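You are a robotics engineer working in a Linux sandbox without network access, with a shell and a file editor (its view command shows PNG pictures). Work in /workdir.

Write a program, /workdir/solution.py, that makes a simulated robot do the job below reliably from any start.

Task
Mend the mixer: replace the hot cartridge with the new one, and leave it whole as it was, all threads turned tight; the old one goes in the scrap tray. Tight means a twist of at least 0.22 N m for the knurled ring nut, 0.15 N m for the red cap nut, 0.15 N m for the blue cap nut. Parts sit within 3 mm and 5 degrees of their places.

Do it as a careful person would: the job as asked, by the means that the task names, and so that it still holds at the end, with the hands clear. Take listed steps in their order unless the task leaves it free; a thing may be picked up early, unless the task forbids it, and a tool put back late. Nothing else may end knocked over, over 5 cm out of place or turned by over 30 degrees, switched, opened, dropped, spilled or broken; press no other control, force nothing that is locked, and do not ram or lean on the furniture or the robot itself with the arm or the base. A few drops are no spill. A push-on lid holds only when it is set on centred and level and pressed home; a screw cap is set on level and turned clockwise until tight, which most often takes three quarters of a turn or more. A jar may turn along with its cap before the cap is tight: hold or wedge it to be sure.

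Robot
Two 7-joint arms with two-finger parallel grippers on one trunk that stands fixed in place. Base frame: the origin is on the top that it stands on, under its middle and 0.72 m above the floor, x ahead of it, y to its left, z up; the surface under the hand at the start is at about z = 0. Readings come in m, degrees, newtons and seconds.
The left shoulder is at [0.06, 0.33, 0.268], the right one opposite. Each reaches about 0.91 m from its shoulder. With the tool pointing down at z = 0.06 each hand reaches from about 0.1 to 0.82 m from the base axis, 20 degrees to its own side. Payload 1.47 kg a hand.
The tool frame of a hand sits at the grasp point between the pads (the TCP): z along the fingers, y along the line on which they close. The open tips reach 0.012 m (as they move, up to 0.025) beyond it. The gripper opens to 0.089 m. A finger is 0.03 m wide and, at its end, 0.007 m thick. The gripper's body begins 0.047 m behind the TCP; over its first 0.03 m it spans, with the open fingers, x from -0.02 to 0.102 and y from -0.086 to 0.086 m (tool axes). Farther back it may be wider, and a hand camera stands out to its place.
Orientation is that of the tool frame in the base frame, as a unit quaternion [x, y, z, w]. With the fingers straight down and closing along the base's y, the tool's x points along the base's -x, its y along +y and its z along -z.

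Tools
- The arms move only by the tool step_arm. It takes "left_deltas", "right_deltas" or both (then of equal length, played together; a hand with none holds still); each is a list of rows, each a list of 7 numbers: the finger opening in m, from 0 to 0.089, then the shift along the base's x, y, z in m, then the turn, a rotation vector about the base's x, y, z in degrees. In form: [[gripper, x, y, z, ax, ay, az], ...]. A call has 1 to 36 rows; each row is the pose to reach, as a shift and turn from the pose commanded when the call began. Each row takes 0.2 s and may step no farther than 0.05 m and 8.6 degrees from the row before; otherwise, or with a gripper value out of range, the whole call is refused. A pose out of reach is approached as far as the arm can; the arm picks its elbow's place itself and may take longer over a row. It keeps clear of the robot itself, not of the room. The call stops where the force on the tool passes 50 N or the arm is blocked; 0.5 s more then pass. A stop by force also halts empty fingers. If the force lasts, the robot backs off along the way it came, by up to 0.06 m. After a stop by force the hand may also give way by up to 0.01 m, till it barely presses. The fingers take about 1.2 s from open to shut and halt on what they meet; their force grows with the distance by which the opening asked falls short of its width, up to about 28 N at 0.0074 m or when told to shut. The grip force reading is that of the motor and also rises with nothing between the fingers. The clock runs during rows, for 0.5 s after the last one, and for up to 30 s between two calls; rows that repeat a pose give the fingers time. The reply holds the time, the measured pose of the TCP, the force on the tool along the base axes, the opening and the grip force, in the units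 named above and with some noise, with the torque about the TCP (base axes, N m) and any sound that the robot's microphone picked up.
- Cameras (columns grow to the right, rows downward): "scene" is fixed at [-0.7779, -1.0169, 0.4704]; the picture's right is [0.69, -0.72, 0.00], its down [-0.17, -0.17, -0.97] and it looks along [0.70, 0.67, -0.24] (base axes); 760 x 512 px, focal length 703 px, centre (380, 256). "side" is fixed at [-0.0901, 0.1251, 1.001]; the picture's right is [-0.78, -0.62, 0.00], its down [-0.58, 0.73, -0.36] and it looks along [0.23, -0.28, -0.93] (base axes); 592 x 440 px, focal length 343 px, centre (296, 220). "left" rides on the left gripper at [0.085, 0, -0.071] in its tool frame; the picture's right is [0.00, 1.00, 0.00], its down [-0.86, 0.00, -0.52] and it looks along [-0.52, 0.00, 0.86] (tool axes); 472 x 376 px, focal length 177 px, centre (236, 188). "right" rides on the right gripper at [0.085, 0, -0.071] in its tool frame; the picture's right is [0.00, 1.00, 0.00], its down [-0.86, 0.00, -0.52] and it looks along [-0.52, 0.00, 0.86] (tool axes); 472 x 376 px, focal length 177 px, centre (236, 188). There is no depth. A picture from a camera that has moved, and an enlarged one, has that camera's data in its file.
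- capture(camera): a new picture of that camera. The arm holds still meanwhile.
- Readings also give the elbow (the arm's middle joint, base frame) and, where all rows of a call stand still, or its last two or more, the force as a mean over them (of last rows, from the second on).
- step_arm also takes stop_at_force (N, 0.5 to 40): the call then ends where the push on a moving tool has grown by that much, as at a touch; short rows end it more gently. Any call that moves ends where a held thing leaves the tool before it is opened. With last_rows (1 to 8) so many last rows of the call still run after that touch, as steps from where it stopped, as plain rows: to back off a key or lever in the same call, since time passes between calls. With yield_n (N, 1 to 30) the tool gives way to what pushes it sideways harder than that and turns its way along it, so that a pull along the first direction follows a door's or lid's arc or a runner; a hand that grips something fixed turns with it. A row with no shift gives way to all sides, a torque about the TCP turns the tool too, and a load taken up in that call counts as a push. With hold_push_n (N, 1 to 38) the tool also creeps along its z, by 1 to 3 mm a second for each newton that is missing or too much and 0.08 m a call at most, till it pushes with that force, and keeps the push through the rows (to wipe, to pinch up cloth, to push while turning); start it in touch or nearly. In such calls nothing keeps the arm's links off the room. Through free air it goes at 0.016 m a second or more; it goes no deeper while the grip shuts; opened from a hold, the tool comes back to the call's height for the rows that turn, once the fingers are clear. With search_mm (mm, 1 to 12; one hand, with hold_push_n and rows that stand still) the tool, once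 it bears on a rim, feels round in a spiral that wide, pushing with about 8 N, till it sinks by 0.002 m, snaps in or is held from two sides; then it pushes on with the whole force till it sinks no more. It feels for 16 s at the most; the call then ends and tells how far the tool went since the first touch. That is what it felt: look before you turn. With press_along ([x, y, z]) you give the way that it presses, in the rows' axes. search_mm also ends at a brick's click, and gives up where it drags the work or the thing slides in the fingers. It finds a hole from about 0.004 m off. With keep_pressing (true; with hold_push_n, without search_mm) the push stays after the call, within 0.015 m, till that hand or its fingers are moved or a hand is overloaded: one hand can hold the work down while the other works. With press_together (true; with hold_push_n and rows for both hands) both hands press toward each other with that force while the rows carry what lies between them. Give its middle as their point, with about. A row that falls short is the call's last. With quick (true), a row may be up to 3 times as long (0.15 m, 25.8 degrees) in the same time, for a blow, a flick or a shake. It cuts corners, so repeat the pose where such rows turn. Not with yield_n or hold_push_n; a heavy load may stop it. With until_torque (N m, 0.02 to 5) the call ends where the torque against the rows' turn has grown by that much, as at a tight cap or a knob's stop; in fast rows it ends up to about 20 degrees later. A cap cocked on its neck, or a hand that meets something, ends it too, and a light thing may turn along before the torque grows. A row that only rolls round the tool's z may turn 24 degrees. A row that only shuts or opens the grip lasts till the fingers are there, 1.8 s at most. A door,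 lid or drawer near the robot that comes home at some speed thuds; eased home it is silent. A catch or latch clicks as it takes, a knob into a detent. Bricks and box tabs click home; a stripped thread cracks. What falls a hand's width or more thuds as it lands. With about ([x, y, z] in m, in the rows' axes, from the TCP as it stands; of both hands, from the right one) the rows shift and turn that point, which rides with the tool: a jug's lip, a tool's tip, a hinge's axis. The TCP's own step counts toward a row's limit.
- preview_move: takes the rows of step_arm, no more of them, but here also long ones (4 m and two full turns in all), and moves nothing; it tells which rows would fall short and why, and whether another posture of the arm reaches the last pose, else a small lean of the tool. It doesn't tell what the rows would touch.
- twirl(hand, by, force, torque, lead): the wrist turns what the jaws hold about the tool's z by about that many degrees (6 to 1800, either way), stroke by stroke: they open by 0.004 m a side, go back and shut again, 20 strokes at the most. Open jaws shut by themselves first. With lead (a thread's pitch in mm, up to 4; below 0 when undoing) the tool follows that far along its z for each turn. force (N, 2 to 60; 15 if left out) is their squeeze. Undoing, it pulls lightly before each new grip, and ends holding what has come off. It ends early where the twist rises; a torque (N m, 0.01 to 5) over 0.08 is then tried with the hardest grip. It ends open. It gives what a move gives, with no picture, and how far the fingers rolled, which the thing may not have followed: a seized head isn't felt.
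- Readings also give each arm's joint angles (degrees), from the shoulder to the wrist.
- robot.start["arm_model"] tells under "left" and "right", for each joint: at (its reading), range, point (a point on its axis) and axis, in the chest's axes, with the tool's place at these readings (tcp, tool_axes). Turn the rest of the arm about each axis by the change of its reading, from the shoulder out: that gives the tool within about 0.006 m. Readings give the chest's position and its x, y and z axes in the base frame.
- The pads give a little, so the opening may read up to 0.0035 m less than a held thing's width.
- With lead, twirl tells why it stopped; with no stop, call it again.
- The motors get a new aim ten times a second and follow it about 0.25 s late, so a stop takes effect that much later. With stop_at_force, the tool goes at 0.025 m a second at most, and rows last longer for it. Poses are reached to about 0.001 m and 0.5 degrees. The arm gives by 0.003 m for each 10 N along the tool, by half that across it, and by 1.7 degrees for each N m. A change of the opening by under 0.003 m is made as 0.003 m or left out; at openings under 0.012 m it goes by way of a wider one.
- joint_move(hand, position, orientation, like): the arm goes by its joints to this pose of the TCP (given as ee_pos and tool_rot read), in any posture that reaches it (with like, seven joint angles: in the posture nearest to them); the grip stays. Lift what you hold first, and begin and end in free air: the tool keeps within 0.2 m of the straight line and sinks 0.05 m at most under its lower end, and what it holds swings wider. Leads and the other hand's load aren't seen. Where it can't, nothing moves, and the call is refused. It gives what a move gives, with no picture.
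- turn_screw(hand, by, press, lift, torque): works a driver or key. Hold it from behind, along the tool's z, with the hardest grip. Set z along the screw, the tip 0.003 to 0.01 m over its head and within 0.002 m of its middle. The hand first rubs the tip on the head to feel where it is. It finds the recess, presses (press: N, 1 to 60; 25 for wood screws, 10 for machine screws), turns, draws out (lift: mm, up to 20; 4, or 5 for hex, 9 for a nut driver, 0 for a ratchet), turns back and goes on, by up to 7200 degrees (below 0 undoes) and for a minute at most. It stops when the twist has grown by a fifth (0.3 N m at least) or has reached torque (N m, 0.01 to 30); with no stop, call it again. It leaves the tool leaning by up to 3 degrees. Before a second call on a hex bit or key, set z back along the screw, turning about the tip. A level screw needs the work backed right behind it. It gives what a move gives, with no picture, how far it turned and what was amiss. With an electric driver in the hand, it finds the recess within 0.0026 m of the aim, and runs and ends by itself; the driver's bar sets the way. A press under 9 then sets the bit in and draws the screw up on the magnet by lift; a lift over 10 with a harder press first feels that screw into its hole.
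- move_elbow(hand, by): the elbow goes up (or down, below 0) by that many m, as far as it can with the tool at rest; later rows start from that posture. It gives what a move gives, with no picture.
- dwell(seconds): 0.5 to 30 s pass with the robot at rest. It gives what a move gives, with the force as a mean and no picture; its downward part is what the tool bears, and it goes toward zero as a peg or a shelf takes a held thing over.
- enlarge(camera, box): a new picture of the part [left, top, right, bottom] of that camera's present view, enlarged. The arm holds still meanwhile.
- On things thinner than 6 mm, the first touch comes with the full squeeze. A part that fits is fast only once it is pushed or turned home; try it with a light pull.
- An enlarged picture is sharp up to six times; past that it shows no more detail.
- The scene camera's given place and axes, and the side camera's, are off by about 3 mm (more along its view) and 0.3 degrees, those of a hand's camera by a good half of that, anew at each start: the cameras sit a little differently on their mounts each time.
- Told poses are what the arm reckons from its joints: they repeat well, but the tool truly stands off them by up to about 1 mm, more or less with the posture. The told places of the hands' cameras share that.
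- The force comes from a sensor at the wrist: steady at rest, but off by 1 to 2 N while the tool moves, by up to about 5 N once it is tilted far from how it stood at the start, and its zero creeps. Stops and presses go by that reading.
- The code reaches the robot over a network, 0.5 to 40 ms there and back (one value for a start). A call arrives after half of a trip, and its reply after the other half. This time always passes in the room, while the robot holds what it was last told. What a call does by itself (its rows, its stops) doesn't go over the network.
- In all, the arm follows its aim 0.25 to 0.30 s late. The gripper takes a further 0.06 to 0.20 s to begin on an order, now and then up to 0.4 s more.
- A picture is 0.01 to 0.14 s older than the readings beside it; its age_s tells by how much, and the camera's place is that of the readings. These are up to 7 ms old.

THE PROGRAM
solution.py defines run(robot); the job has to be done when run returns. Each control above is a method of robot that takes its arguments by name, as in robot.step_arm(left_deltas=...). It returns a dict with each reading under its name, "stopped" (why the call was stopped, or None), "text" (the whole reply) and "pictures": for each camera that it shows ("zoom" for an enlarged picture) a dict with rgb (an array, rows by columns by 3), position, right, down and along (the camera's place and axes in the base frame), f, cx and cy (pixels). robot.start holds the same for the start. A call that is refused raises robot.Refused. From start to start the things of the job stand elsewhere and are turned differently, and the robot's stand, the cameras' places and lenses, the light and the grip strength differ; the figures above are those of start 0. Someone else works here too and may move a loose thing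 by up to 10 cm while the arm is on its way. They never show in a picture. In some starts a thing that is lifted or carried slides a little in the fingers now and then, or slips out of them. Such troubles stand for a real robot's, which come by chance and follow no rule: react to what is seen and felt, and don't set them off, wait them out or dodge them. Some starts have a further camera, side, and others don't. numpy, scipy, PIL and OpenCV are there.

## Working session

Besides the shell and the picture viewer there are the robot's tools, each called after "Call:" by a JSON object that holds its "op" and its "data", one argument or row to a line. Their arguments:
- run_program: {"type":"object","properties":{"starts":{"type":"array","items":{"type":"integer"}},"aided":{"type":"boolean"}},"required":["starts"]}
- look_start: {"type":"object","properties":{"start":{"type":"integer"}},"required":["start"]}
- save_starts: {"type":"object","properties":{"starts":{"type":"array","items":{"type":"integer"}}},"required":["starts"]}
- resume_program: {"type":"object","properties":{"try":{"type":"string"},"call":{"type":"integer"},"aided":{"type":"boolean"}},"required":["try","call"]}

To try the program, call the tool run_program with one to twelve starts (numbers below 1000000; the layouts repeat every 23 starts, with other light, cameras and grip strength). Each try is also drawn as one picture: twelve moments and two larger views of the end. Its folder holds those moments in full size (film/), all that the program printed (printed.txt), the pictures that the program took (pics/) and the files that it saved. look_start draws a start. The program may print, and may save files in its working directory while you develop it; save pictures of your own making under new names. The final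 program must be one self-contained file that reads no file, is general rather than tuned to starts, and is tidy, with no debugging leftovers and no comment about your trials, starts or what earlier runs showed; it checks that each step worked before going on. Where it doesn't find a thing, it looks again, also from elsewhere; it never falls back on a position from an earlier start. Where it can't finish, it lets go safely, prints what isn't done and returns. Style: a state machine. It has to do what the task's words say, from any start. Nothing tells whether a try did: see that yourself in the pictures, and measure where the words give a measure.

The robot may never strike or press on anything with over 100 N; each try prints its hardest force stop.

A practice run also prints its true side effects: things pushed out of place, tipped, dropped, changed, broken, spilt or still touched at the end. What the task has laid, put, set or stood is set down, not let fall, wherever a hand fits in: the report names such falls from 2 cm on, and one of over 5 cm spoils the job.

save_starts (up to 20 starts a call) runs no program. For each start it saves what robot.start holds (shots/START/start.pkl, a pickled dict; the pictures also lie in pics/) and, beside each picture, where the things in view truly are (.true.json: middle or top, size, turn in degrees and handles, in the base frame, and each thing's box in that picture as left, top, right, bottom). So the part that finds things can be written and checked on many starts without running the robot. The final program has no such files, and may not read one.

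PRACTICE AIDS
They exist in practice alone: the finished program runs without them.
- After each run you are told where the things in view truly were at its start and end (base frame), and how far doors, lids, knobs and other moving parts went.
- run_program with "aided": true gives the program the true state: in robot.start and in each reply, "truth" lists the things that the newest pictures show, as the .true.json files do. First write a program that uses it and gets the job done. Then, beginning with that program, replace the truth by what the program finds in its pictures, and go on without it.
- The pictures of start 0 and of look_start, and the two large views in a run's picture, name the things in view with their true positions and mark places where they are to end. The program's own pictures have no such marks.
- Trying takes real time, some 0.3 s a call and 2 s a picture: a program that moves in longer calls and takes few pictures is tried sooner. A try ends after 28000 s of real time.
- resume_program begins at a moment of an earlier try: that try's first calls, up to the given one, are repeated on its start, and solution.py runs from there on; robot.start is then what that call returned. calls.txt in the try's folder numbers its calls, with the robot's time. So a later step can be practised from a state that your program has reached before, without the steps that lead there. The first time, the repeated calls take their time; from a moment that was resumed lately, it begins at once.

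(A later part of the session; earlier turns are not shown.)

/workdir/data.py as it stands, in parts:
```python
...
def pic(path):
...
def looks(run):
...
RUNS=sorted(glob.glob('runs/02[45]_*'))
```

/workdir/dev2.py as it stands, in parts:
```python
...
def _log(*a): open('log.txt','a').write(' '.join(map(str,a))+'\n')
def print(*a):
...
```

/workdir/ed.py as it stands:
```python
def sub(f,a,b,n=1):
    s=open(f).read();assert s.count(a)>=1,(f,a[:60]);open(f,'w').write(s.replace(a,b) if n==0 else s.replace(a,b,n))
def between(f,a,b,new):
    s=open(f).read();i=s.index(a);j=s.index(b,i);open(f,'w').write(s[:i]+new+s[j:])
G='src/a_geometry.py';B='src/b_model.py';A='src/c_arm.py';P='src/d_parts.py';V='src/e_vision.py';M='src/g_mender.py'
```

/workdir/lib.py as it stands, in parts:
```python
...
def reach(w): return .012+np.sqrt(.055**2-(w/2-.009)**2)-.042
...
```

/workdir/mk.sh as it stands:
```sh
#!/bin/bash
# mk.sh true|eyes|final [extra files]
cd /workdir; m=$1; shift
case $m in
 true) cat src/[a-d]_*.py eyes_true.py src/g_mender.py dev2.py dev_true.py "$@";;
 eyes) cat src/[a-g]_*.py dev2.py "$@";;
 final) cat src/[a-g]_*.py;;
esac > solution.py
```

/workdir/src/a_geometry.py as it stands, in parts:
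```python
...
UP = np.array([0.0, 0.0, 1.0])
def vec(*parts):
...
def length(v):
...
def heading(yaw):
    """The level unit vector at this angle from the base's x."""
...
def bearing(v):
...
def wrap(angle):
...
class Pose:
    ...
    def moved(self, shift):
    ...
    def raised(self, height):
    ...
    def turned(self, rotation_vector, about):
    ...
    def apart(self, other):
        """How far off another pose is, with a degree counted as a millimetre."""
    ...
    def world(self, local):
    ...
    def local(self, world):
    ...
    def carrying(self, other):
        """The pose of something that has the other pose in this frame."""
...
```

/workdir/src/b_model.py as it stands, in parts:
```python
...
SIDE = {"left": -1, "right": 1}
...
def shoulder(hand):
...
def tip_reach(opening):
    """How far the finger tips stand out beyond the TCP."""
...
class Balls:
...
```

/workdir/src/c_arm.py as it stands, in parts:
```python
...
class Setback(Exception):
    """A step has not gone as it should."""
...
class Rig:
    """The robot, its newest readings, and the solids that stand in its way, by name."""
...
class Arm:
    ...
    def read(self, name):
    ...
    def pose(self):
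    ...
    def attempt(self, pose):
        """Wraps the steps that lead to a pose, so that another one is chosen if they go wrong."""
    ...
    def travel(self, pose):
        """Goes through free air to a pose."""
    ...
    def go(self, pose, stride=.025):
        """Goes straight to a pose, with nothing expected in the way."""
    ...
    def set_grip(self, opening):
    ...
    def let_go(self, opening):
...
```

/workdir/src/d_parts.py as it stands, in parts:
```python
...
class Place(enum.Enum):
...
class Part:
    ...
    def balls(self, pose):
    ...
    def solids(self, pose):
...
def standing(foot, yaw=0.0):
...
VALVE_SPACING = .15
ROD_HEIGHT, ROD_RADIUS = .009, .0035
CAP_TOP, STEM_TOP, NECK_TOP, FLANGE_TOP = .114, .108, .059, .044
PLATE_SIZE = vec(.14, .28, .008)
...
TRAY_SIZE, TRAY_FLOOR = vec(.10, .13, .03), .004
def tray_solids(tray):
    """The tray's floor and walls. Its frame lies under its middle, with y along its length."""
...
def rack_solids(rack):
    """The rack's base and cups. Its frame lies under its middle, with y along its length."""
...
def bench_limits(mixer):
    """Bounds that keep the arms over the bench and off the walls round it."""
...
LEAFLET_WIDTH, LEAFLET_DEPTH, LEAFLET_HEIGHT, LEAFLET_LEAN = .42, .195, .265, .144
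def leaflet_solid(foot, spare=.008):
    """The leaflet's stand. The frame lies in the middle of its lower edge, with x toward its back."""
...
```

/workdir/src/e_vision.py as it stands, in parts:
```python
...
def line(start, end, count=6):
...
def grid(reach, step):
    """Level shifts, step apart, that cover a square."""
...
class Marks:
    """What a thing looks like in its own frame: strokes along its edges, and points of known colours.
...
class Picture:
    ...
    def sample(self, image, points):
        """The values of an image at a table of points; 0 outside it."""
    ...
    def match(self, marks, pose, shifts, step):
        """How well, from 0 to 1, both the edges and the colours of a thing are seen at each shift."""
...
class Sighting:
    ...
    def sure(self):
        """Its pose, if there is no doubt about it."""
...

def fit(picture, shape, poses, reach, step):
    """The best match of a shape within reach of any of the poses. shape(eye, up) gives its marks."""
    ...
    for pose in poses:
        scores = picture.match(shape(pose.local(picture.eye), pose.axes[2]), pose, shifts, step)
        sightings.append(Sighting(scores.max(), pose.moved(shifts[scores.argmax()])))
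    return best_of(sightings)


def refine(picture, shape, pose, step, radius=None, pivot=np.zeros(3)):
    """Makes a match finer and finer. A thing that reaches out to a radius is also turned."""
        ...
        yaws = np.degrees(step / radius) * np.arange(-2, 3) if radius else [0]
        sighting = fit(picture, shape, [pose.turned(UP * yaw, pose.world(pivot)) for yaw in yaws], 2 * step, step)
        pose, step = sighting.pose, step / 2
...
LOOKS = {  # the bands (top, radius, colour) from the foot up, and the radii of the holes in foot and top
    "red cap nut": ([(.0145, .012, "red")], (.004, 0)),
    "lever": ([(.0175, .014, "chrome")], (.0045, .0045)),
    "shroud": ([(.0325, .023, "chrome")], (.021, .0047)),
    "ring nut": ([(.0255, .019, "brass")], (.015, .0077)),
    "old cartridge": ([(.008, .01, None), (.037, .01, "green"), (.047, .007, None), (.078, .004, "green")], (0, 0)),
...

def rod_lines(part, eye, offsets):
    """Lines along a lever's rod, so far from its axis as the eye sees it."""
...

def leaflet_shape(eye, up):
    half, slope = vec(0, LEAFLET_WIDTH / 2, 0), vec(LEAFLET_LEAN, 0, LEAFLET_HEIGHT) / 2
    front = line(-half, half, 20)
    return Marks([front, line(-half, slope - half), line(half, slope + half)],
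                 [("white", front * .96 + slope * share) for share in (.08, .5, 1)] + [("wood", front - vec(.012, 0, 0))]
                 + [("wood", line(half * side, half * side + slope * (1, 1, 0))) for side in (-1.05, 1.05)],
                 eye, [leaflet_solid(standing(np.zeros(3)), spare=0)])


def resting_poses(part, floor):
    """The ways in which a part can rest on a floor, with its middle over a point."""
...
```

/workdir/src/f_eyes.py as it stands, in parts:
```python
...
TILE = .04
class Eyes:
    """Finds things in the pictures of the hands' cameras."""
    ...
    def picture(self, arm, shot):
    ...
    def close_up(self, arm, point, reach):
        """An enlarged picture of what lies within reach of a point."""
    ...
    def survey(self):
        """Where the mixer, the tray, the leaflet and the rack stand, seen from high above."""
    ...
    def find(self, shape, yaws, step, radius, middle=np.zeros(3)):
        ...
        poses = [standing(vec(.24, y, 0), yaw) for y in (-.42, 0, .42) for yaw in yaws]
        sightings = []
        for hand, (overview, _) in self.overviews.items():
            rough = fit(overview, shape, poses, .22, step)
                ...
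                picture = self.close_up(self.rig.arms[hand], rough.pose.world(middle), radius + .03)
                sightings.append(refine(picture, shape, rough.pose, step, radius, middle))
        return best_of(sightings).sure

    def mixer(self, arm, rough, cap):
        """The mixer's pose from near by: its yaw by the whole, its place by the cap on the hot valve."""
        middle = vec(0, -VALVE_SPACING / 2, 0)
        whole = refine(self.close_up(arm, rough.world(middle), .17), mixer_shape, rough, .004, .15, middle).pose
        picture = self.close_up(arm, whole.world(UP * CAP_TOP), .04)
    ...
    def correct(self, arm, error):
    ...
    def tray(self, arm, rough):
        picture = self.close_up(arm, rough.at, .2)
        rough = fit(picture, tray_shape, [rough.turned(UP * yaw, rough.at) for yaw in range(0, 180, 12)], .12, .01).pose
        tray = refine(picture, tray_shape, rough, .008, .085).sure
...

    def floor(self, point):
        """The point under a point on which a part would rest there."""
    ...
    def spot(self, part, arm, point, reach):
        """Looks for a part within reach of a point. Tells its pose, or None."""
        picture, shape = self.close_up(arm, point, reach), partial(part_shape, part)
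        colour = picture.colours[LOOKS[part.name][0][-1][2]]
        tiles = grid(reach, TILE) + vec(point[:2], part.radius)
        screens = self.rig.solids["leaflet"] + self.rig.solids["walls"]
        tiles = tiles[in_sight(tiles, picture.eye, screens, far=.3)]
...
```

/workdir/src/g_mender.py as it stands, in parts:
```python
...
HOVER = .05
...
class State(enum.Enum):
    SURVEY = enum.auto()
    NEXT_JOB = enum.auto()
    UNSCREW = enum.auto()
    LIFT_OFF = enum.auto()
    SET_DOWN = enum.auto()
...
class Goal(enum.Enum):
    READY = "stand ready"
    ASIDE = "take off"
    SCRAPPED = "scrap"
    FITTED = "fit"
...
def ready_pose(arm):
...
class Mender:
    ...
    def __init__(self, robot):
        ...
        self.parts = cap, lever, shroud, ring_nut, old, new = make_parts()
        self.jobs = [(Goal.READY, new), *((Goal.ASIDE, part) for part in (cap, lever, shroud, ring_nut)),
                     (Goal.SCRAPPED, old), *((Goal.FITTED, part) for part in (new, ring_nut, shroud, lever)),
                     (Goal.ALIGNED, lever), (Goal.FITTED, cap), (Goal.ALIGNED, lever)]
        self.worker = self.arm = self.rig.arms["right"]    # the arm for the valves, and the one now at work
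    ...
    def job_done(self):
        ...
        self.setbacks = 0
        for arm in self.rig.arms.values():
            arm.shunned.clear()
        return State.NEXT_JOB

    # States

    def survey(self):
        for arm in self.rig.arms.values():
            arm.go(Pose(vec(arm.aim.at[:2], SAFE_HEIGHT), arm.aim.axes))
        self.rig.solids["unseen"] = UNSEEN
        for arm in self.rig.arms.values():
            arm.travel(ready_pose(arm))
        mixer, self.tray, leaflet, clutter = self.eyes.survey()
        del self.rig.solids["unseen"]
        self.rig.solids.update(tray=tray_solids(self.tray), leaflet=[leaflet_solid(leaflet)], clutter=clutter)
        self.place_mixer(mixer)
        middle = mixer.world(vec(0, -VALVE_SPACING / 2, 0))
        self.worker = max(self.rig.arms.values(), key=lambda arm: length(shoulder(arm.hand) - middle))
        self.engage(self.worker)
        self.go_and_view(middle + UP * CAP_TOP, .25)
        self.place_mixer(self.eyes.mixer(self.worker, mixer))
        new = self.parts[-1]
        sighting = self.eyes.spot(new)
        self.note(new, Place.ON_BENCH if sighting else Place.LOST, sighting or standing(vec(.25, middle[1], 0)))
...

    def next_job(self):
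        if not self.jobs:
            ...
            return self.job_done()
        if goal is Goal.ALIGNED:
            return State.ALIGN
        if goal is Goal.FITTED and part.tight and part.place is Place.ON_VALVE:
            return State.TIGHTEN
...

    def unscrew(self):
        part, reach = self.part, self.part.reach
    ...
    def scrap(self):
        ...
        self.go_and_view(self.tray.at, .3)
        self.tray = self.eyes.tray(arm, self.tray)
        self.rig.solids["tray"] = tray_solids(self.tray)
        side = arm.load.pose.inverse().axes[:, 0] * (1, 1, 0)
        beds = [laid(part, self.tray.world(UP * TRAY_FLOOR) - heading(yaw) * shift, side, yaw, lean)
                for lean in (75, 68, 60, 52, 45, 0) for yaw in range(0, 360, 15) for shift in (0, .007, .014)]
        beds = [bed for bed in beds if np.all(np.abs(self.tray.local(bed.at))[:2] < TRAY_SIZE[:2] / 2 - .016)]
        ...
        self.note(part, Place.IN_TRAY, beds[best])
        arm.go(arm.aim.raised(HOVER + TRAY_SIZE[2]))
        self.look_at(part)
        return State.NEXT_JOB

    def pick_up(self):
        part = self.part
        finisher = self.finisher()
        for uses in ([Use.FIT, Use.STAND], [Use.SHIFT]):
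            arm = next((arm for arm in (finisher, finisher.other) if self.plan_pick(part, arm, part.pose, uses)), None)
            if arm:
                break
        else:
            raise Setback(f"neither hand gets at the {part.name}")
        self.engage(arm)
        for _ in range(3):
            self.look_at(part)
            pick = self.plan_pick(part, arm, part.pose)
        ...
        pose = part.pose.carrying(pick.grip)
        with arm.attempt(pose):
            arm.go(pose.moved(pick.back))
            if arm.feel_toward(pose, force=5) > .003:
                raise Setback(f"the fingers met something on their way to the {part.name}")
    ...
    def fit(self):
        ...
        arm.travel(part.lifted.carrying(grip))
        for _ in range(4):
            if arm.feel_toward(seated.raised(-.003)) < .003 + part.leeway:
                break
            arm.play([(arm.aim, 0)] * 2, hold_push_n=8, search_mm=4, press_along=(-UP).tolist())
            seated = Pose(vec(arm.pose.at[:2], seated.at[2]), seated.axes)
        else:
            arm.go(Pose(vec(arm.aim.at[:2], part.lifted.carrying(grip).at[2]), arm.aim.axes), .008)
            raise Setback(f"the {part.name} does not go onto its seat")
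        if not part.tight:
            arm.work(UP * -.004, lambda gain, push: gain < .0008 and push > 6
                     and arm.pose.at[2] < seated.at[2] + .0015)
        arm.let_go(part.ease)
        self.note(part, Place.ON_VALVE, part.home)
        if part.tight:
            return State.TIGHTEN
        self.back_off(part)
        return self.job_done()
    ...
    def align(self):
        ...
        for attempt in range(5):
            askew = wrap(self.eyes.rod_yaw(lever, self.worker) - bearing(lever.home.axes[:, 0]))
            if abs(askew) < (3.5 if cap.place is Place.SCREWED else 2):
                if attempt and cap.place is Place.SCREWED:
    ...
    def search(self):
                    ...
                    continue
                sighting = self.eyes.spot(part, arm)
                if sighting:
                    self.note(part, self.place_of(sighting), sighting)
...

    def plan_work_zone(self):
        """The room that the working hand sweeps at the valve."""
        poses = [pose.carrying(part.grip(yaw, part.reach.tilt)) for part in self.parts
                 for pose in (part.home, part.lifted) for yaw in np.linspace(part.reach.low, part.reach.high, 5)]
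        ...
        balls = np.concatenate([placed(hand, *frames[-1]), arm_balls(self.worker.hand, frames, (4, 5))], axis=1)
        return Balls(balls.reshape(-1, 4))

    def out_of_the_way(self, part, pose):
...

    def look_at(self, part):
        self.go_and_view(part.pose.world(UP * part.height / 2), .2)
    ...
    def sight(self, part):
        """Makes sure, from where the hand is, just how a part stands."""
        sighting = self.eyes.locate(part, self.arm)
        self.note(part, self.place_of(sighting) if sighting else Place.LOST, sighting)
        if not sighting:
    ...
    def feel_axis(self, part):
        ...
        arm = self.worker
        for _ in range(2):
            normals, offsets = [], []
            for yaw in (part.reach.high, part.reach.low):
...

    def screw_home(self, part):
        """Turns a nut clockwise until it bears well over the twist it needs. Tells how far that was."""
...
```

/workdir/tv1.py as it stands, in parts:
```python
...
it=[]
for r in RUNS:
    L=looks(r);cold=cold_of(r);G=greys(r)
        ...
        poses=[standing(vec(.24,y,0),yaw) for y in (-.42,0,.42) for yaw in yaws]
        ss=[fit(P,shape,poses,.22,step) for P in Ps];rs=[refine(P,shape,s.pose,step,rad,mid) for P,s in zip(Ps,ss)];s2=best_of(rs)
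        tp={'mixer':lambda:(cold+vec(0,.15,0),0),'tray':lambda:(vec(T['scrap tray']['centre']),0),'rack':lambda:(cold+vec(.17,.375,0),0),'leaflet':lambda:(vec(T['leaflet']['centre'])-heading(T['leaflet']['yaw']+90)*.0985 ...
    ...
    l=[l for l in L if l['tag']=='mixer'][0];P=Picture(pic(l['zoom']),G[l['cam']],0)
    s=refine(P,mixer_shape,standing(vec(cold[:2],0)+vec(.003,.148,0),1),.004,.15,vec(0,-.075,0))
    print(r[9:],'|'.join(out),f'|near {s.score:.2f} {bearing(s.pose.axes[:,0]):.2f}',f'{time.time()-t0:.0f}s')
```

View /workdir/v/m1.png

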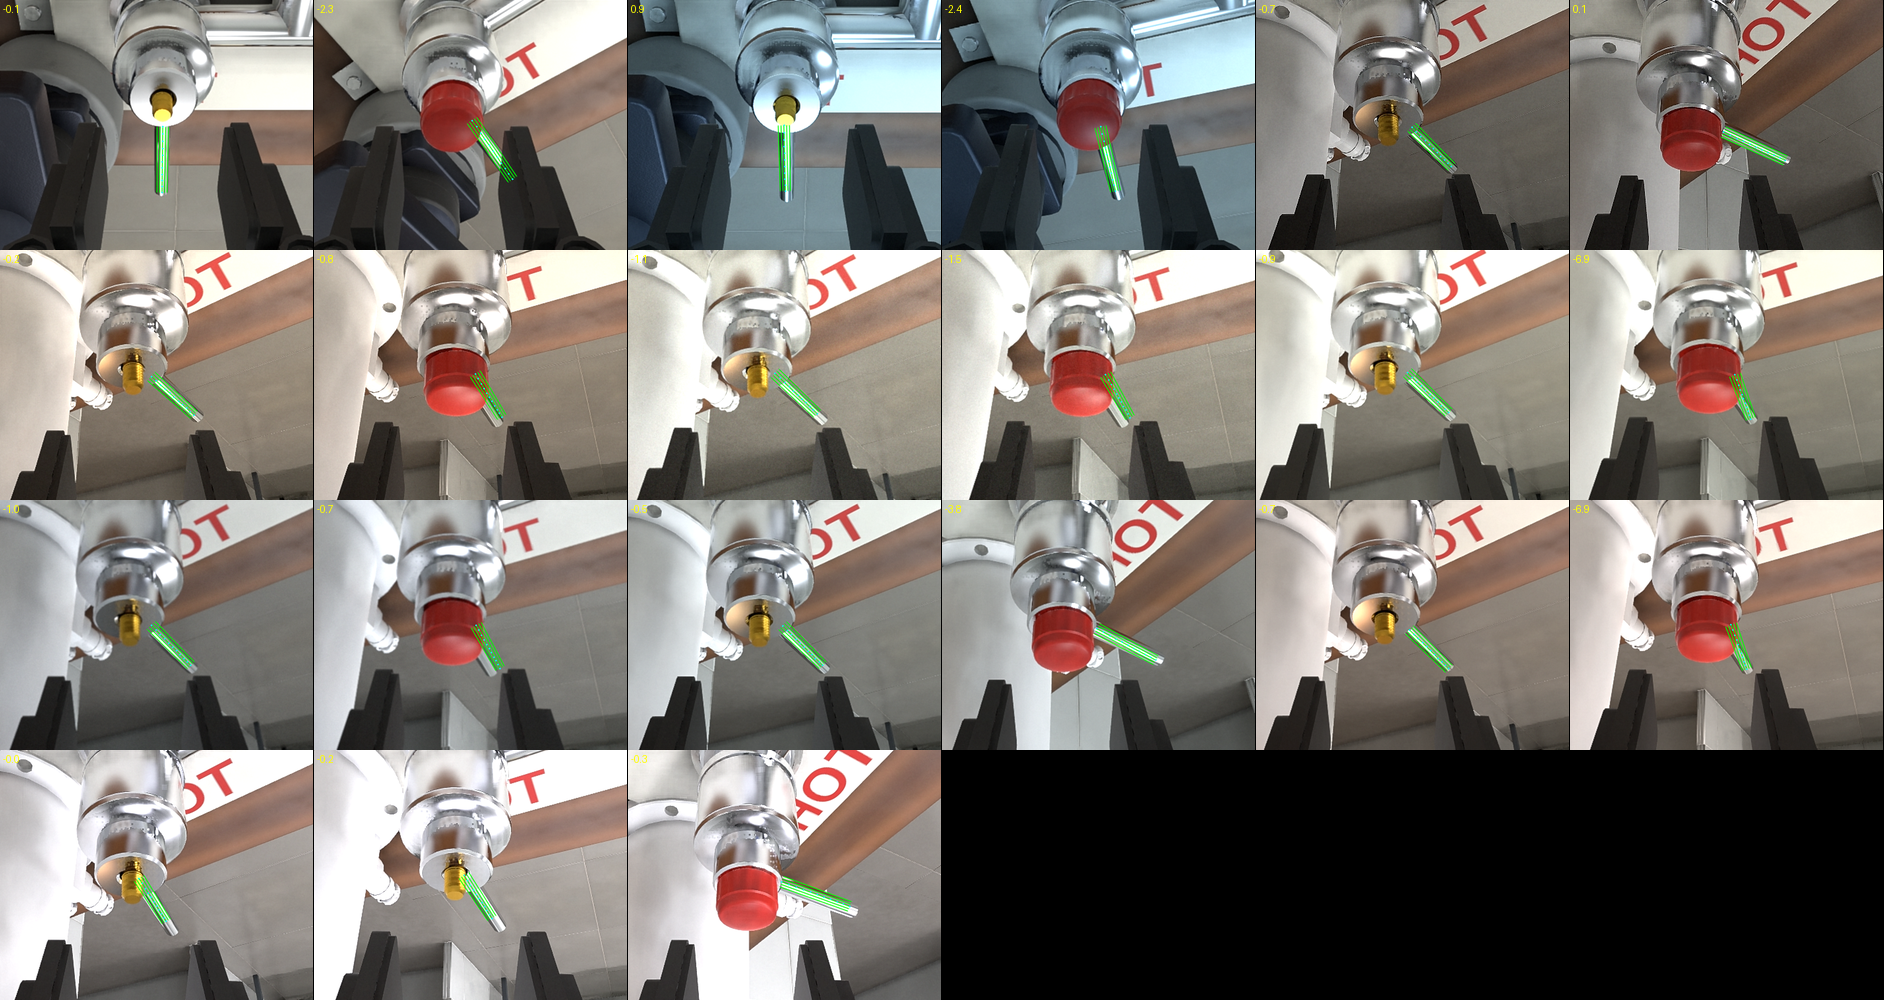

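```bash
cd /workdir && sed -i "s/^for r in RUNS:/for r in RUNS[4:]:/" tv1.py && python3 tv1.py
```

```text
start1 m 0.48/0.58 0.66/0.74 [ 1 -2] 0.3|t 0.17/0.16 0.67/0.77 [4 0] 0.3|r 0.48/0.65 0.55/0.65 [ 2 -2] 0.0|l 0.76/0.78 0.81/0.68 [-78 -89] 14.9 |near 0.50 0.14 6s
start15 m 0.57/0.62 0.73/0.75 [ 1 -4] 0.3|t 0.16/0.20 0.66/0.79 [ 4 -2] 0.0|r 0.47/0.66 0.56/0.69 [-1 -5] 0.3|l 0.77/0.79 0.82/0.68 [ -87 -123] 15.3 |near 0.52 -0.05 5s
start16 m 0.73/0.74 0.58/0.60 [0 3] -0.3|t 0.53/0.55 0.60/0.79 [ 2 -3] -0.5|r 0.47/0.62 0.32/0.34 [ 1 -1] -0.3|l 0.71/0.83 0.79/0.81 [-1  0] 0.2 |near 0.52 -0.15 5s
start18 m 0.72/0.74 0.51/0.56 [-1 -1] -0.4|t 0.53/0.75 0.51/0.66 [0 2] 0.4|r 0.60/0.70 0.36/0.36 [-1 -4] 0.2|l 0.72/0.85 0.69/0.72 [-1  0] -0.3 |near 0.53 -0.05 5s
start19 m 0.73/0.75 0.55/0.58 [2 1] 0.0|t 0.58/0.75 0.63/0.77 [ 3 -4] -0.2|r 0.53/0.67 0.35/0.36 [2 1] 1.1|l 0.74/0.58 0.75/0.73 [-32 139] -20.9 |near 0.55 0.24 5s
start2 m 0.63/0.74 0.55/0.59 [ 3 -1] 0.2|t 0.64/0.73 0.55/0.75 [ 1 -3] 0.5|r 0.58/0.68 0.29/0.27 [ 4 -2] 0.2|l 0.85/0.93 0.72/0.72 [  66 -416] 49.6 |near 0.55 0.14 5s
start33 m 0.64/0.73 0.53/0.58 [3 0] -0.2|t 0.67/0.76 0.73/0.78 [ 4 -3] 0.0|r 0.61/0.65 0.34/0.33 [ 4 -1] 0.0|l 0.76/0.88 0.66/0.68 [2 1] -0.2 |near 0.49 0.33 5s
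start37 m 0.69/0.73 0.48/0.56 [ 1 -1] 0.0|t 0.74/0.81 0.57/0.67 [4 2] 0.0|r 0.57/0.67 0.33/0.34 [2 0] 0.2|l 0.70/0.82 0.77/0.72 [  11 -380] 43.5 |near 0.56 0.24 5s
start4 m 0.72/0.75 0.54/0.57 [-1  2] 0.0|t 0.55/0.76 0.58/0.78 [ 2 -4] -0.4|r 0.54/0.70 0.32/0.33 [-1 -2] 0.0|l 0.70/0.89 0.75/0.71 [-1  2] -0.4 |near 0.55 0.24 5s
start45 m 0.70/0.74 0.55/0.58 [2 0] 0.1|t 0.61/0.76 0.55/0.74 [2 2] -0.6|r 0.53/0.69 0.33/0.33 [ 1 -5] 0.2|l 0.70/0.80 0.74/0.68 [  23 -448] 49.9 |near 0.50 -0.34 5s
start6 m 0.67/0.74 0.49/0.58 [-2  1] 0.0|t 0.54/0.57 0.53/0.67 [11 -4] -0.6|r 0.63/0.69 0.31/0.31 [-3 -3] 0.2|l 0.85/0.84 0.75/0.71 [-2  2] -0.6 |near 0.55 0.14 5s
start9 m 0.70/0.73 0.48/0.58 [ 0 -1] 0.0|t 0.59/0.81 0.56/0.78 [1 1] -0.9|r 0.55/0.68 0.35/0.37 [ 2 -3] 0.0|l 0.76/0.82 0.74/0.81 [0 1] -0.8 |near 0.54 -0.24 5s
```

```bash
cd /workdir && python3 - <<'EOF'
from ed import *
E='src/f_eyes.py'
sub(V,"def fit(picture, shape","def fit(pictures, shape")
sub(V,'''        scores = picture.match(shape(pose.local(picture.eye), pose.axes[2]), pose, shifts, step)
''','''        scores = [picture.match(shape(pose.local(picture.eye), pose.axes[2]), pose, shifts, step) for picture in pictures]
        scores = np.sqrt(np.mean(np.square(scores), axis=0))
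''')
sub(V,"def refine(picture, shape","def refine(pictures, shape")
sub(V,"sighting = fit(picture, shape","sighting = fit(pictures, shape")
between(V,'def leaflet_shape','def resting_poses','''def leaflet_shape(eye, up):
    half, slope = vec(0, LEAFLET_WIDTH / 2, 0), vec(LEAFLET_LEAN, 0, LEAFLET_HEIGHT) / 2
    front = line(-half, half, 20)
    beside = [line(half * side, half * side + slope * (1, 1, side * eye[1] < half[1])) for side in (-1.05, 1.05)]
    return Marks([front, line(-half, slope - half), line(half, slope + half)],
                 [("white", front * .96 + slope * share) for share in (.08, .5, 1)]
                 + [("wood", points) for points in beside + [front - vec(.012, 0, 0)]])


''')
between(E,'''        sightings = []
        for hand, (overview''','''    def mixer(''','''        rough = fit([overview for overview, _ in self.overviews.values()], shape, poses, .22, step).pose
        pictures = [self.close_up(arm, rough.world(middle), radius + .03) for arm in self.rig.arms.values()]
        return refine(pictures, shape, rough, step, radius, middle).sure

''')
s=open(E).read()
import re
s=s.replace('fit(picture,','fit([picture],').replace('refine(picture,','refine([picture],').replace('refine(self.close_up(arm, rough.world(middle), .17),','refine([self.close_up(arm, rough.world(middle), .17)],')
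open(E,'w').write(s)
s=open('tv1.py').read()
s=s.replace("ss=[fit(P,shape,poses,.22,step) for P in Ps];rs=[refine(P,shape,s.pose,step,rad,mid) for P,s in zip(Ps,ss)]","ss=[fit(Ps,shape,poses,.22,step)];rs=[refine(Ps,shape,s.pose,step,rad,mid) for s in ss]").replace("s=refine(P,mixer","s=refine([P],mixer")
s=s.replace("    print(r[9:]","""    lever=PARTS['lever'];home=standing(vec(cold[:2],.08),180);shape=partial(rod_shape,lever)
    q=fit([P],shape,[home.turned(UP*y,home.at) for y in range(-40,41,2)],.002,.001)
    q=refine([P],shape,q.pose,.0006,lever.rod/2,vec(lever.rod*.7,0,0));out.append(f'rod {q.score:.2f} {wrap(bearing(q.pose.axes[:,0])-180):.1f}')
    print(r[9:]""")
open('tv1.py','w').write(s)
EOF
python3 tv1.py
```

```text
start1 m 0.57/0.66 [ 1 -1] -0.1|t 0.47/0.54 [4 0] 0.3|r 0.52/0.62 [ 1 -2] 1.0|l 0.57/0.58 [-7 24] -0.2|rod 0.72 0.2 |near 0.50 0.14 5s
start15 m 0.65/0.67 [ 0 -2] -0.5|t 0.47/0.56 [ 4 -2] 0.0|r 0.51/0.63 [-1 -5] 0.2|l 0.61/0.66 [1 0] -0.0|rod 0.74 0.0 |near 0.52 -0.05 5s
start16 m 0.66/0.66 [-1  0] 0.2|t 0.54/0.71 [1 3] 0.1|r 0.33/0.44 [ 1 -1] -0.3|l 0.56/0.61 [ 0 -1] 0.5|rod 0.63 3.7 |near 0.52 -0.15 5s
start18 m 0.62/0.64 [ 0 -2] -0.7|t 0.51/0.72 [0 1] 0.4|r 0.43/0.50 [-1 -4] 0.2|l 0.57/0.65 [-1 -1] -0.3|rod 0.66 3.4 |near 0.53 -0.05 5s
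start19 m 0.65/0.65 [1 1] -0.4|t 0.60/0.72 [ 2 -3] -0.4|r 0.37/0.48 [2 1] 1.1|l 0.51/0.61 [1 1] 0.2|rod 0.65 -2.7 |near 0.55 0.24 5s
start2 m 0.57/0.60 [ 1 -3] 0.8|t 0.60/0.63 [2 2] -0.9|r 0.41/0.48 [ 4 -2] 0.2|l 0.52/0.68 [3 1] -0.1|rod 0.67 -1.6 |near 0.55 0.14 5s
start33 m 0.59/0.63 [2 0] -0.2|t 0.70/0.76 [ 4 -2] 0.0|r 0.43/0.46 [ 4 -1] 0.0|l 0.64/0.72 [ 1 -2] 0.2|rod 0.67 -2.0 |near 0.49 0.33 5s
start37 m 0.59/0.61 [ 0 -2] 0.0|t 0.66/0.76 [2 1] 0.2|r 0.40/0.48 [2 0] 0.2|l 0.58/0.69 [1 1] -0.0|rod 0.71 -1.5 |near 0.56 0.24 5s
start4 m 0.64/0.65 [-1  0] 0.0|t 0.51/0.69 [1 3] 0.1|r 0.39/0.49 [-1 -2] 0.0|l 0.64/0.73 [-1  0] -0.1|rod 0.67 -1.7 |near 0.55 0.24 5s
start45 m 0.63/0.65 [ 1 -1] -0.3|t 0.58/0.73 [2 3] 0.0|r 0.38/0.49 [ 1 -5] 0.2|l 0.50/0.52 [ -4 -89] 0.2|rod 0.66 -2.7 |near 0.50 -0.34 5s
start6 m 0.58/0.64 [-2  0] 0.1|t 0.51/0.76 [0 1] 0.1|r 0.45/0.49 [-3 -3] 0.2|l 0.65/0.65 [-2  2] -0.6|rod 0.67 0.1 |near 0.55 0.14 5s
start9 m 0.60/0.61 [-2 -1] -0.1|t 0.57/0.75 [0 0] -0.3|r 0.39/0.48 [ 2 -3] 0.0|l 0.71/0.68 [-1  1] -0.6|rod 0.65 3.7 |near 0.54 -0.24 5s
```

```bash
cd /workdir && python3 - <<'EOF'
from ed import *
sub(V,'''    beside = [line(half * side, half * side + slope * (1, 1, side * eye[1] < half[1])) for side in (-1.05, 1.05)]
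    return Marks([front, line(-half, slope - half), line(half, slope + half)],
                 [("white", front * .96 + slope * share) for share in (.08, .5, 1)]
                 + [("wood", points) for points in beside + [front - vec(.012, 0, 0)]])
''','''    ends = [line(half * side, half * side + slope, 12) for side in (-1, 1)]
    beside = [line(half * side, half * side + slope * (1, 1, side * eye[1] < half[1]), 20) for side in (-1.06, 1.06)]
    return Marks([front] + 2 * ends,
                 [("white", points * (1, .95, 1)) for points in ends + [front + slope * .08]]
                 + [("wood", points) for points in beside + [front - vec(.012, 0, 0)]])
''')
EOF
sed -i 's/^for r in RUNS\[4:\]:/for r in RUNS:/; s/^    l=\[l for l in L if l\[.tag.\]==.mixer.\]\[0\]/    if "024_" in r: print(out);continue\n&/' tv1.py; python3 tv1.py | grep -o "l 0.[^|]*"
```

```text
l 0.51/0.72 [ 1 -1] 0.3']
l 0.48/0.67 [3 1] 0.0']
l 0.46/0.66 [ 2 -2] 0.0']
l 0.56/0.66 [-1  2] -0.4']
l 0.46/0.63 [ 0 -2] -0.1
l 0.53/0.58 [ 1 -3] 0.2
l 0.50/0.59 [ 0 -1] 0.5
l 0.54/0.63 [-1 -1] -0.3
l 0.46/0.59 [1 0] 0.3
l 0.48/0.67 [4 1] -0.1
l 0.57/0.69 [ 1 -2] 0.2
l 0.53/0.67 [1 1] -0.0
l 0.57/0.67 [-1  1] -0.3
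l 0.44/0.70 [ 0 -2] 0.2
l 0.64/0.63 [-2  1] -0.5
l 0.62/0.62 [-1  1] -0.6
```

```bash
cd /workdir && python3 - <<'EOF'
from ed import *
E='src/f_eyes.py'
sub(M,'''    NEXT_JOB = enum.auto()
''','''    NEXT_JOB = enum.auto()
    GAUGE = enum.auto()
''')
sub(M,'''    ASIDE = "take off"
''','''    GAUGED = "feel for"
    ASIDE = "take off"
''')
sub(M,'''[(Goal.READY, new), *((Goal.ASIDE, part) for part in (cap, lever, shroud, ring_nut)),
                     (Goal.SCRAPPED, old), *((Goal.FITTED, part) for part in (new, ring_nut, shroud, lever)),
''','''[(Goal.READY, new), (Goal.GAUGED, cap),
                     *((Goal.ASIDE, part) for part in (cap, lever, shroud, ring_nut)), (Goal.SCRAPPED, old),
                     *((Goal.FITTED, part) for part in (new, ring_nut, shroud, lever)),
''')
between(M,'''        for arm in self.rig.arms.values():
            arm.travel(ready_pose(arm))
        mixer, self.tray''','''    def next_job(self)''','''        for arm in self.rig.arms.values():
            arm.travel(ready_pose(arm).moved(vec(.03, .05 * SIDE[arm.hand], 0) * self.setbacks))
            arm.stowed = False
        mixer, self.tray, leaflet, rack = self.eyes.survey()
        if not (mixer and self.tray and leaflet):
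            raise Setback("the mixer, the tray and the leaflet are not all to be seen")
        self.rig.solids.update(unseen=[], tray=tray_solids(self.tray), leaflet=[leaflet_solid(leaflet)],
                               rack=rack_solids(rack) if rack else [])
        self.place_mixer(mixer)
        cap, new, middle = self.parts[0], self.parts[-1], mixer.world(vec(0, -VALVE_SPACING / 2, 0))
        near, self.worker = sorted(self.rig.arms.values(), key=lambda arm: length(shoulder(arm.hand) - middle))
        sighting = self.eyes.spot(new, near, near.aim.at, .4) or self.eyes.spot(new, self.worker, self.worker.aim.at, .4)
        self.note(new, Place.ON_BENCH if sighting else Place.LOST, sighting or standing(vec(.25, middle[1], 0)))
        self.engage(self.worker)
        self.go_and_view(mixer.world(UP * CAP_TOP), .2)
        mixer = self.eyes.mixer(self.worker, mixer, cap)
        if not mixer:
            raise self.unseen("hot valve")
        self.place_mixer(mixer)
        self.plan_work()
        return State.NEXT_JOB

''')
sub(M,'''        if goal is Goal.ALIGNED:
            return State.ALIGN
''','''        if goal is Goal.GAUGED:
            return State.GAUGE
        if goal is Goal.ALIGNED:
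            return State.ALIGN
''')
sub(M,'''    def unscrew(self):''','''    def gauge(self):
        """Finds the valve by touch, which is finer than by sight, and corrects the camera by that."""
        cap, arm = self.part, self.worker
        self.come_to_valve(cap)
        self.feel_axis(cap)
        arm.let_go(cap.ease)
        self.back_off(cap)
        error = (cap.home.at - self.mixer.at) * (1, 1, 0)
        self.eyes.correct(arm, error)
        self.place_mixer(self.mixer.moved(error))
        self.plan_work()
        return self.job_done()

    def unscrew(self):''')
sub(M,'''        self.tray = self.eyes.tray(arm, self.tray)
        self.rig.solids["tray"] = tray_solids(self.tray)
''','''        tray = self.eyes.tray(arm, self.tray)
        if not tray:
            raise self.unseen("tray")
        self.tray, self.rig.solids["tray"] = tray, tray_solids(tray)
''')
sub(M,'''        arm.go(arm.aim.raised(HOVER + TRAY_SIZE[2]))
        self.look_at(part)
        return State.NEXT_JOB
''','''        arm.go(arm.aim.raised(HOVER + TRAY_SIZE[2]))
        self.go_and_view(tray.at, .22)
        if not self.eyes.in_tray(part, arm, tray):
            self.note(part, Place.LOST)
            raise self.unseen(part.name)
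        return State.NEXT_JOB
''')
between(M,'''        for _ in range(3):
            self.look_at(part)''','''        with arm.attempt(pose):
            arm.go(pose.moved(pick.back))
            if arm.feel''','''        self.look_at(part)
        believed, pick = part.pose, self.plan_pick(part, arm, part.pose)
        if not pick:
            return State.NEXT_JOB
        pose = believed.carrying(pick.grip)
        arm.set_grip(part.gape)
        with arm.attempt(pose):
            arm.travel(pose.moved(pick.back))
        self.sight(part)
        if part.pose.apart(believed) > .008:
            raise Setback(f"the {part.name} has moved")
''')
sub(M,'''            arm.go(pose.moved(pick.back))
            if arm.feel''','''            if arm.feel''')
sub(M,'''            askew = wrap(self.eyes.rod_yaw(lever, self.worker) - bearing(lever.home.axes[:, 0]))
''','''            self.go_and_view(lever.home.world(vec(lever.rod / 3, 0, ROD_HEIGHT)), .2)
            yaw = self.eyes.rod_yaw(lever, self.worker)
            if yaw is None:
                raise self.unseen("rod of the lever")
            askew = wrap(yaw - bearing(lever.home.axes[:, 0]))
''')
sub(M,'''                sighting = self.eyes.spot(part, arm)
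''','''                sighting = self.eyes.spot(part, arm, vec(part.pose.at[:2], 0) + shift, .16)
''')
sub(M,'''    def plan_work_zone(self):
        """The room that the working hand sweeps at the valve."""
''','''    def plan_work(self):
        """Plans the reach to each part on the valve, and the room that the working hand sweeps there."""
        for part in self.parts:
            part.reach = self.plan_reach(part)
''')
sub(M,"        return Balls(balls.reshape(-1, 4))\n","        self.work_zone = Balls(balls.reshape(-1, 4))\n")
sub(M,'''        sighting = self.eyes.locate(part, self.arm)
''','''        sighting = self.eyes.locate(part, self.arm, part.pose.world(UP * part.height / 2))
''')
sub(M,'''    def look_at(self, part):''','''    def unseen(self, name):
        """The setback of not seeing a thing. The next look will be from elsewhere."""
        self.arm.shunned.append(self.arm.aim)
        return Setback(f"the {name} is not to be seen")

    def look_at(self, part):''')
between(M,'''        for _ in range(2):
            normals''','''    def screw_home''','''        for _ in range(4):
            normals, offsets = [], []
            for yaw in (part.reach.high, part.reach.low):
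                self.go_round(part, yaw, part.home, then=[0])
                if abs(arm.opening - part.width) > .007:
                    raise Setback(f"the fingers did not close on the {part.name}")
                normals.append(arm.pose.axes[:2, 1])
                offsets.append((arm.pose.world(UP * tip_reach(part.width)) - part.home.at) @ arm.pose.axes[:, 1])
            shift = vec(np.linalg.solve(normals, offsets), 0)
            for other in self.parts:
                if other.seat <= part.seat:
                    other.home = other.home.moved(shift)
            if length(shift) < .0007:
                return

''')
sub(E,'''    def floor(self''','''    def in_tray(self, part, arm, tray):
        """Whether enough of a part's colour is seen inside the tray."""
        picture, shifts = self.close_up(arm, tray.at, .1), grid(TRAY_SIZE[1] / 2, .001)
        inside = tray.world(shifts[np.abs(shifts[:, 0]) < TRAY_SIZE[0] / 2] + UP * TRAY_SIZE[2] / 2)
        return picture.sample(picture.colours[main_colour(part)], inside[None]).sum() > 250

    def floor(self''')
sub(E,'''        colour = picture.colours[LOOKS[part.name][0][-1][2]]
        tiles = grid(reach, TILE) + vec(point[:2], part.radius)
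''','''        colour, tiles = picture.colours[main_colour(part)], grid(reach, TILE) + vec(point[:2], part.radius)
''')
sub(E,"self.close_up(arm, point, reach), partial","self.close_up(arm, point * (1, 1, 0), reach), partial")
sub(V,'''def rod_lines(''','''def main_colour(part):
    bands, _ = LOOKS[part.name]
    return bands[-1][2]


def rod_lines(''')
EOF
cat > dev_eyes.py <<'EOF'
import json as _json
_TAG=['']
_NAMES={'red cap nut':'red cap nut','lever':'tap lever','shroud':'chrome shroud','ring nut':'knurled ring nut','old cartridge':'hot cartridge','new cartridge':'new cartridge'}
_call2=Rig.call
_TRUTH=[None]
def _pics(self,control,**k):
    r=_call2(self,control,**k)
    if control in('capture','enlarge'):
        _TRUTH[0]=r.get('truth');e=M[0].eyes;a=self.arms.get(k['camera'])
        open('looks.jsonl','a').write(_json.dumps(dict(n=self.n,cam=k['camera'],zoom=control=='enlarge',tag=_TAG[0],truth=r.get('truth'),grey=np.array(e.greys.get(k['camera'],0)).tolist(),offset=(a.pose.axes@e.offsets[a.hand]).tolist() if a else 0))+'\n')
    return r
Rig.call=_pics
def _show(p): return f"{p.at} x{bearing(p.axes[:,0]):.1f} z{p.axes[:,2].round(2)}" if isinstance(p,Pose) else str(p)
def _eye(name):
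    f=getattr(Eyes,name)
    def g(self,*a):
        part=next((x for x in a if isinstance(x,Part)),None)
        _TAG[0]=name+(' '+part.name if part else '')
        r=f(self,*a);ex=''
        if part and _TRUTH[0]:
            ts=[t for t in _TRUTH[0] if t['name']==_NAMES[part.name]]
            ref=r.world(vec(.022 if part.rod else 0,0,part.height/2)) if isinstance(r,Pose) and name!='mixer' else part.home.at
            if ts:
                t=min(ts,key=lambda t:length(vec(t['centre'])-ref));ex=f"TRUE {t['centre']} yaw {t['yaw']} tilt {t['tilt']} err {((ref-t['centre'])*1000).round(1)}"
        _log('   E',name,part.name if part else '',[_show(x) for x in r] if isinstance(r,tuple) else _show(r),'score %.2f'%_SCORE[0],ex)
        return r
    setattr(Eyes,name,g)
for _n in('survey','mixer','tray','in_tray','locate','spot','rod_yaw','correct'): _eye(_n)
_SCORE=[0];_sure=Sighting.sure.fget
def _su(s): _SCORE[0]=s.score;return _sure(s)
Sighting.sure=property(_su)
_axis=Mender.feel_axis
def _fa(self,part):
    _axis(self,part);_log('   axis',part.home.at,part.reach)
Mender.feel_axis=_fa
_twist=Arm.twist
def _tw(self,about):
    t=_twist(self,about);_log('   twist',round(t,3));return t
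Arm.twist=_tw
M=[None]
def run(robot):
    M[0]=Mender(robot);M[0].run()
EOF
sed -i 's#eyes) cat src/\[a-g\]_\*.py dev2.py#eyes) cat src/[a-g]_*.py dev2.py dev_eyes.py#' mk.sh
cat > tv5.py <<'EOF'
exec(open('vb.py').read());exec(open('src/f_eyes.py').read())
class R: solids={}
new=PARTS['new cartridge']
for r in RUNS:
    L=looks(r);cold=cold_of(r);G=greys(r);T={t['name']:t for l in L for t in l['truth'] if l['tag'] in('survey','mixer')}
    e=Eyes(R);y=T['leaflet']['yaw']+90;m=standing(vec(cold[0],cold[1]+.15,0))
    R.solids=dict(leaflet=[leaflet_solid(standing(vec(T['leaflet']['centre'][:2],0)-heading(y)*.0985,y))],walls=bench_limits(m))
    e.floors={'p':(m.moved(vec(0,-.075,0)),PLATE_SIZE)};o=[]
    for l in L[:2]:
        P=Picture(pic(l['full']),G[l['cam']],0);e.close_up=lambda *a:P;got=[]
        e.locate=lambda part,arm,mid:got.append(round(1000*length((mid-T['new cartridge']['centre'])[:2])))
        t0=time.time();e.spot(new,None,P.eye-vec(.085,0,0),.4);o.append((got,round(time.time()-t0,1)))
    print(r,T['new cartridge']['centre'],o)
EOF
python3 tv5.py; ./mk.sh eyes; python3 -c "import solution"
```

```text
runs/024_start0 [0.063, 0.123, 0.039] [([2, 25], 0.8), ([2], 1.6)]
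runs/024_start2 [0.223, 0.264, 0.039] [([4], 1.7), ([], 0.8)]
runs/024_start3 [0.245, 0.274, 0.039] [([], 1.7), ([], 0.0)]
runs/024_start7 [0.315, 0.448, 0.039] [([2], 1.4), ([], 1.7)]
runs/025_start1 [0.082, -0.02, 0.047] [([33, 4], 0.8), ([], 1.3)]
runs/025_start15 [0.168, 0.09, 0.039] [([2], 1.1), ([4, 30, 57], 2.1)]
runs/025_start16 [0.256, 0.426, 0.045] [([3], 1.6), ([514, 517], 1.0)]
runs/025_start18 [0.172, 0.378, 0.01] [([4, 39], 1.9), ([], 0.1)]
runs/025_start19 [0.174, 0.416, 0.01] [([5, 45], 1.8), ([], 0.5)]
runs/025_start2 [0.223, 0.264, 0.039] [([4], 1.7), ([], 0.1)]
runs/025_start33 [0.197, 0.255, 0.039] [([5], 0.7), ([], 0.5)]
runs/025_start37 [0.113, 0.124, 0.047] [([], 0.8), ([35, 4], 0.5)]
runs/025_start4 [0.382, 0.404, 0.039] [([2], 1.7), ([], 0.5)]
runs/025_start45 [0.228, 0.204, 0.039] [([], 0.9), ([], 0.0)]
runs/025_start6 [0.119, 0.111, 0.047] [([], 1.0), ([2, 35], 0.9)]
runs/025_start9 [0.178, 0.217, 0.01] [([3, 40], 1.0), ([], 0.5)]
```

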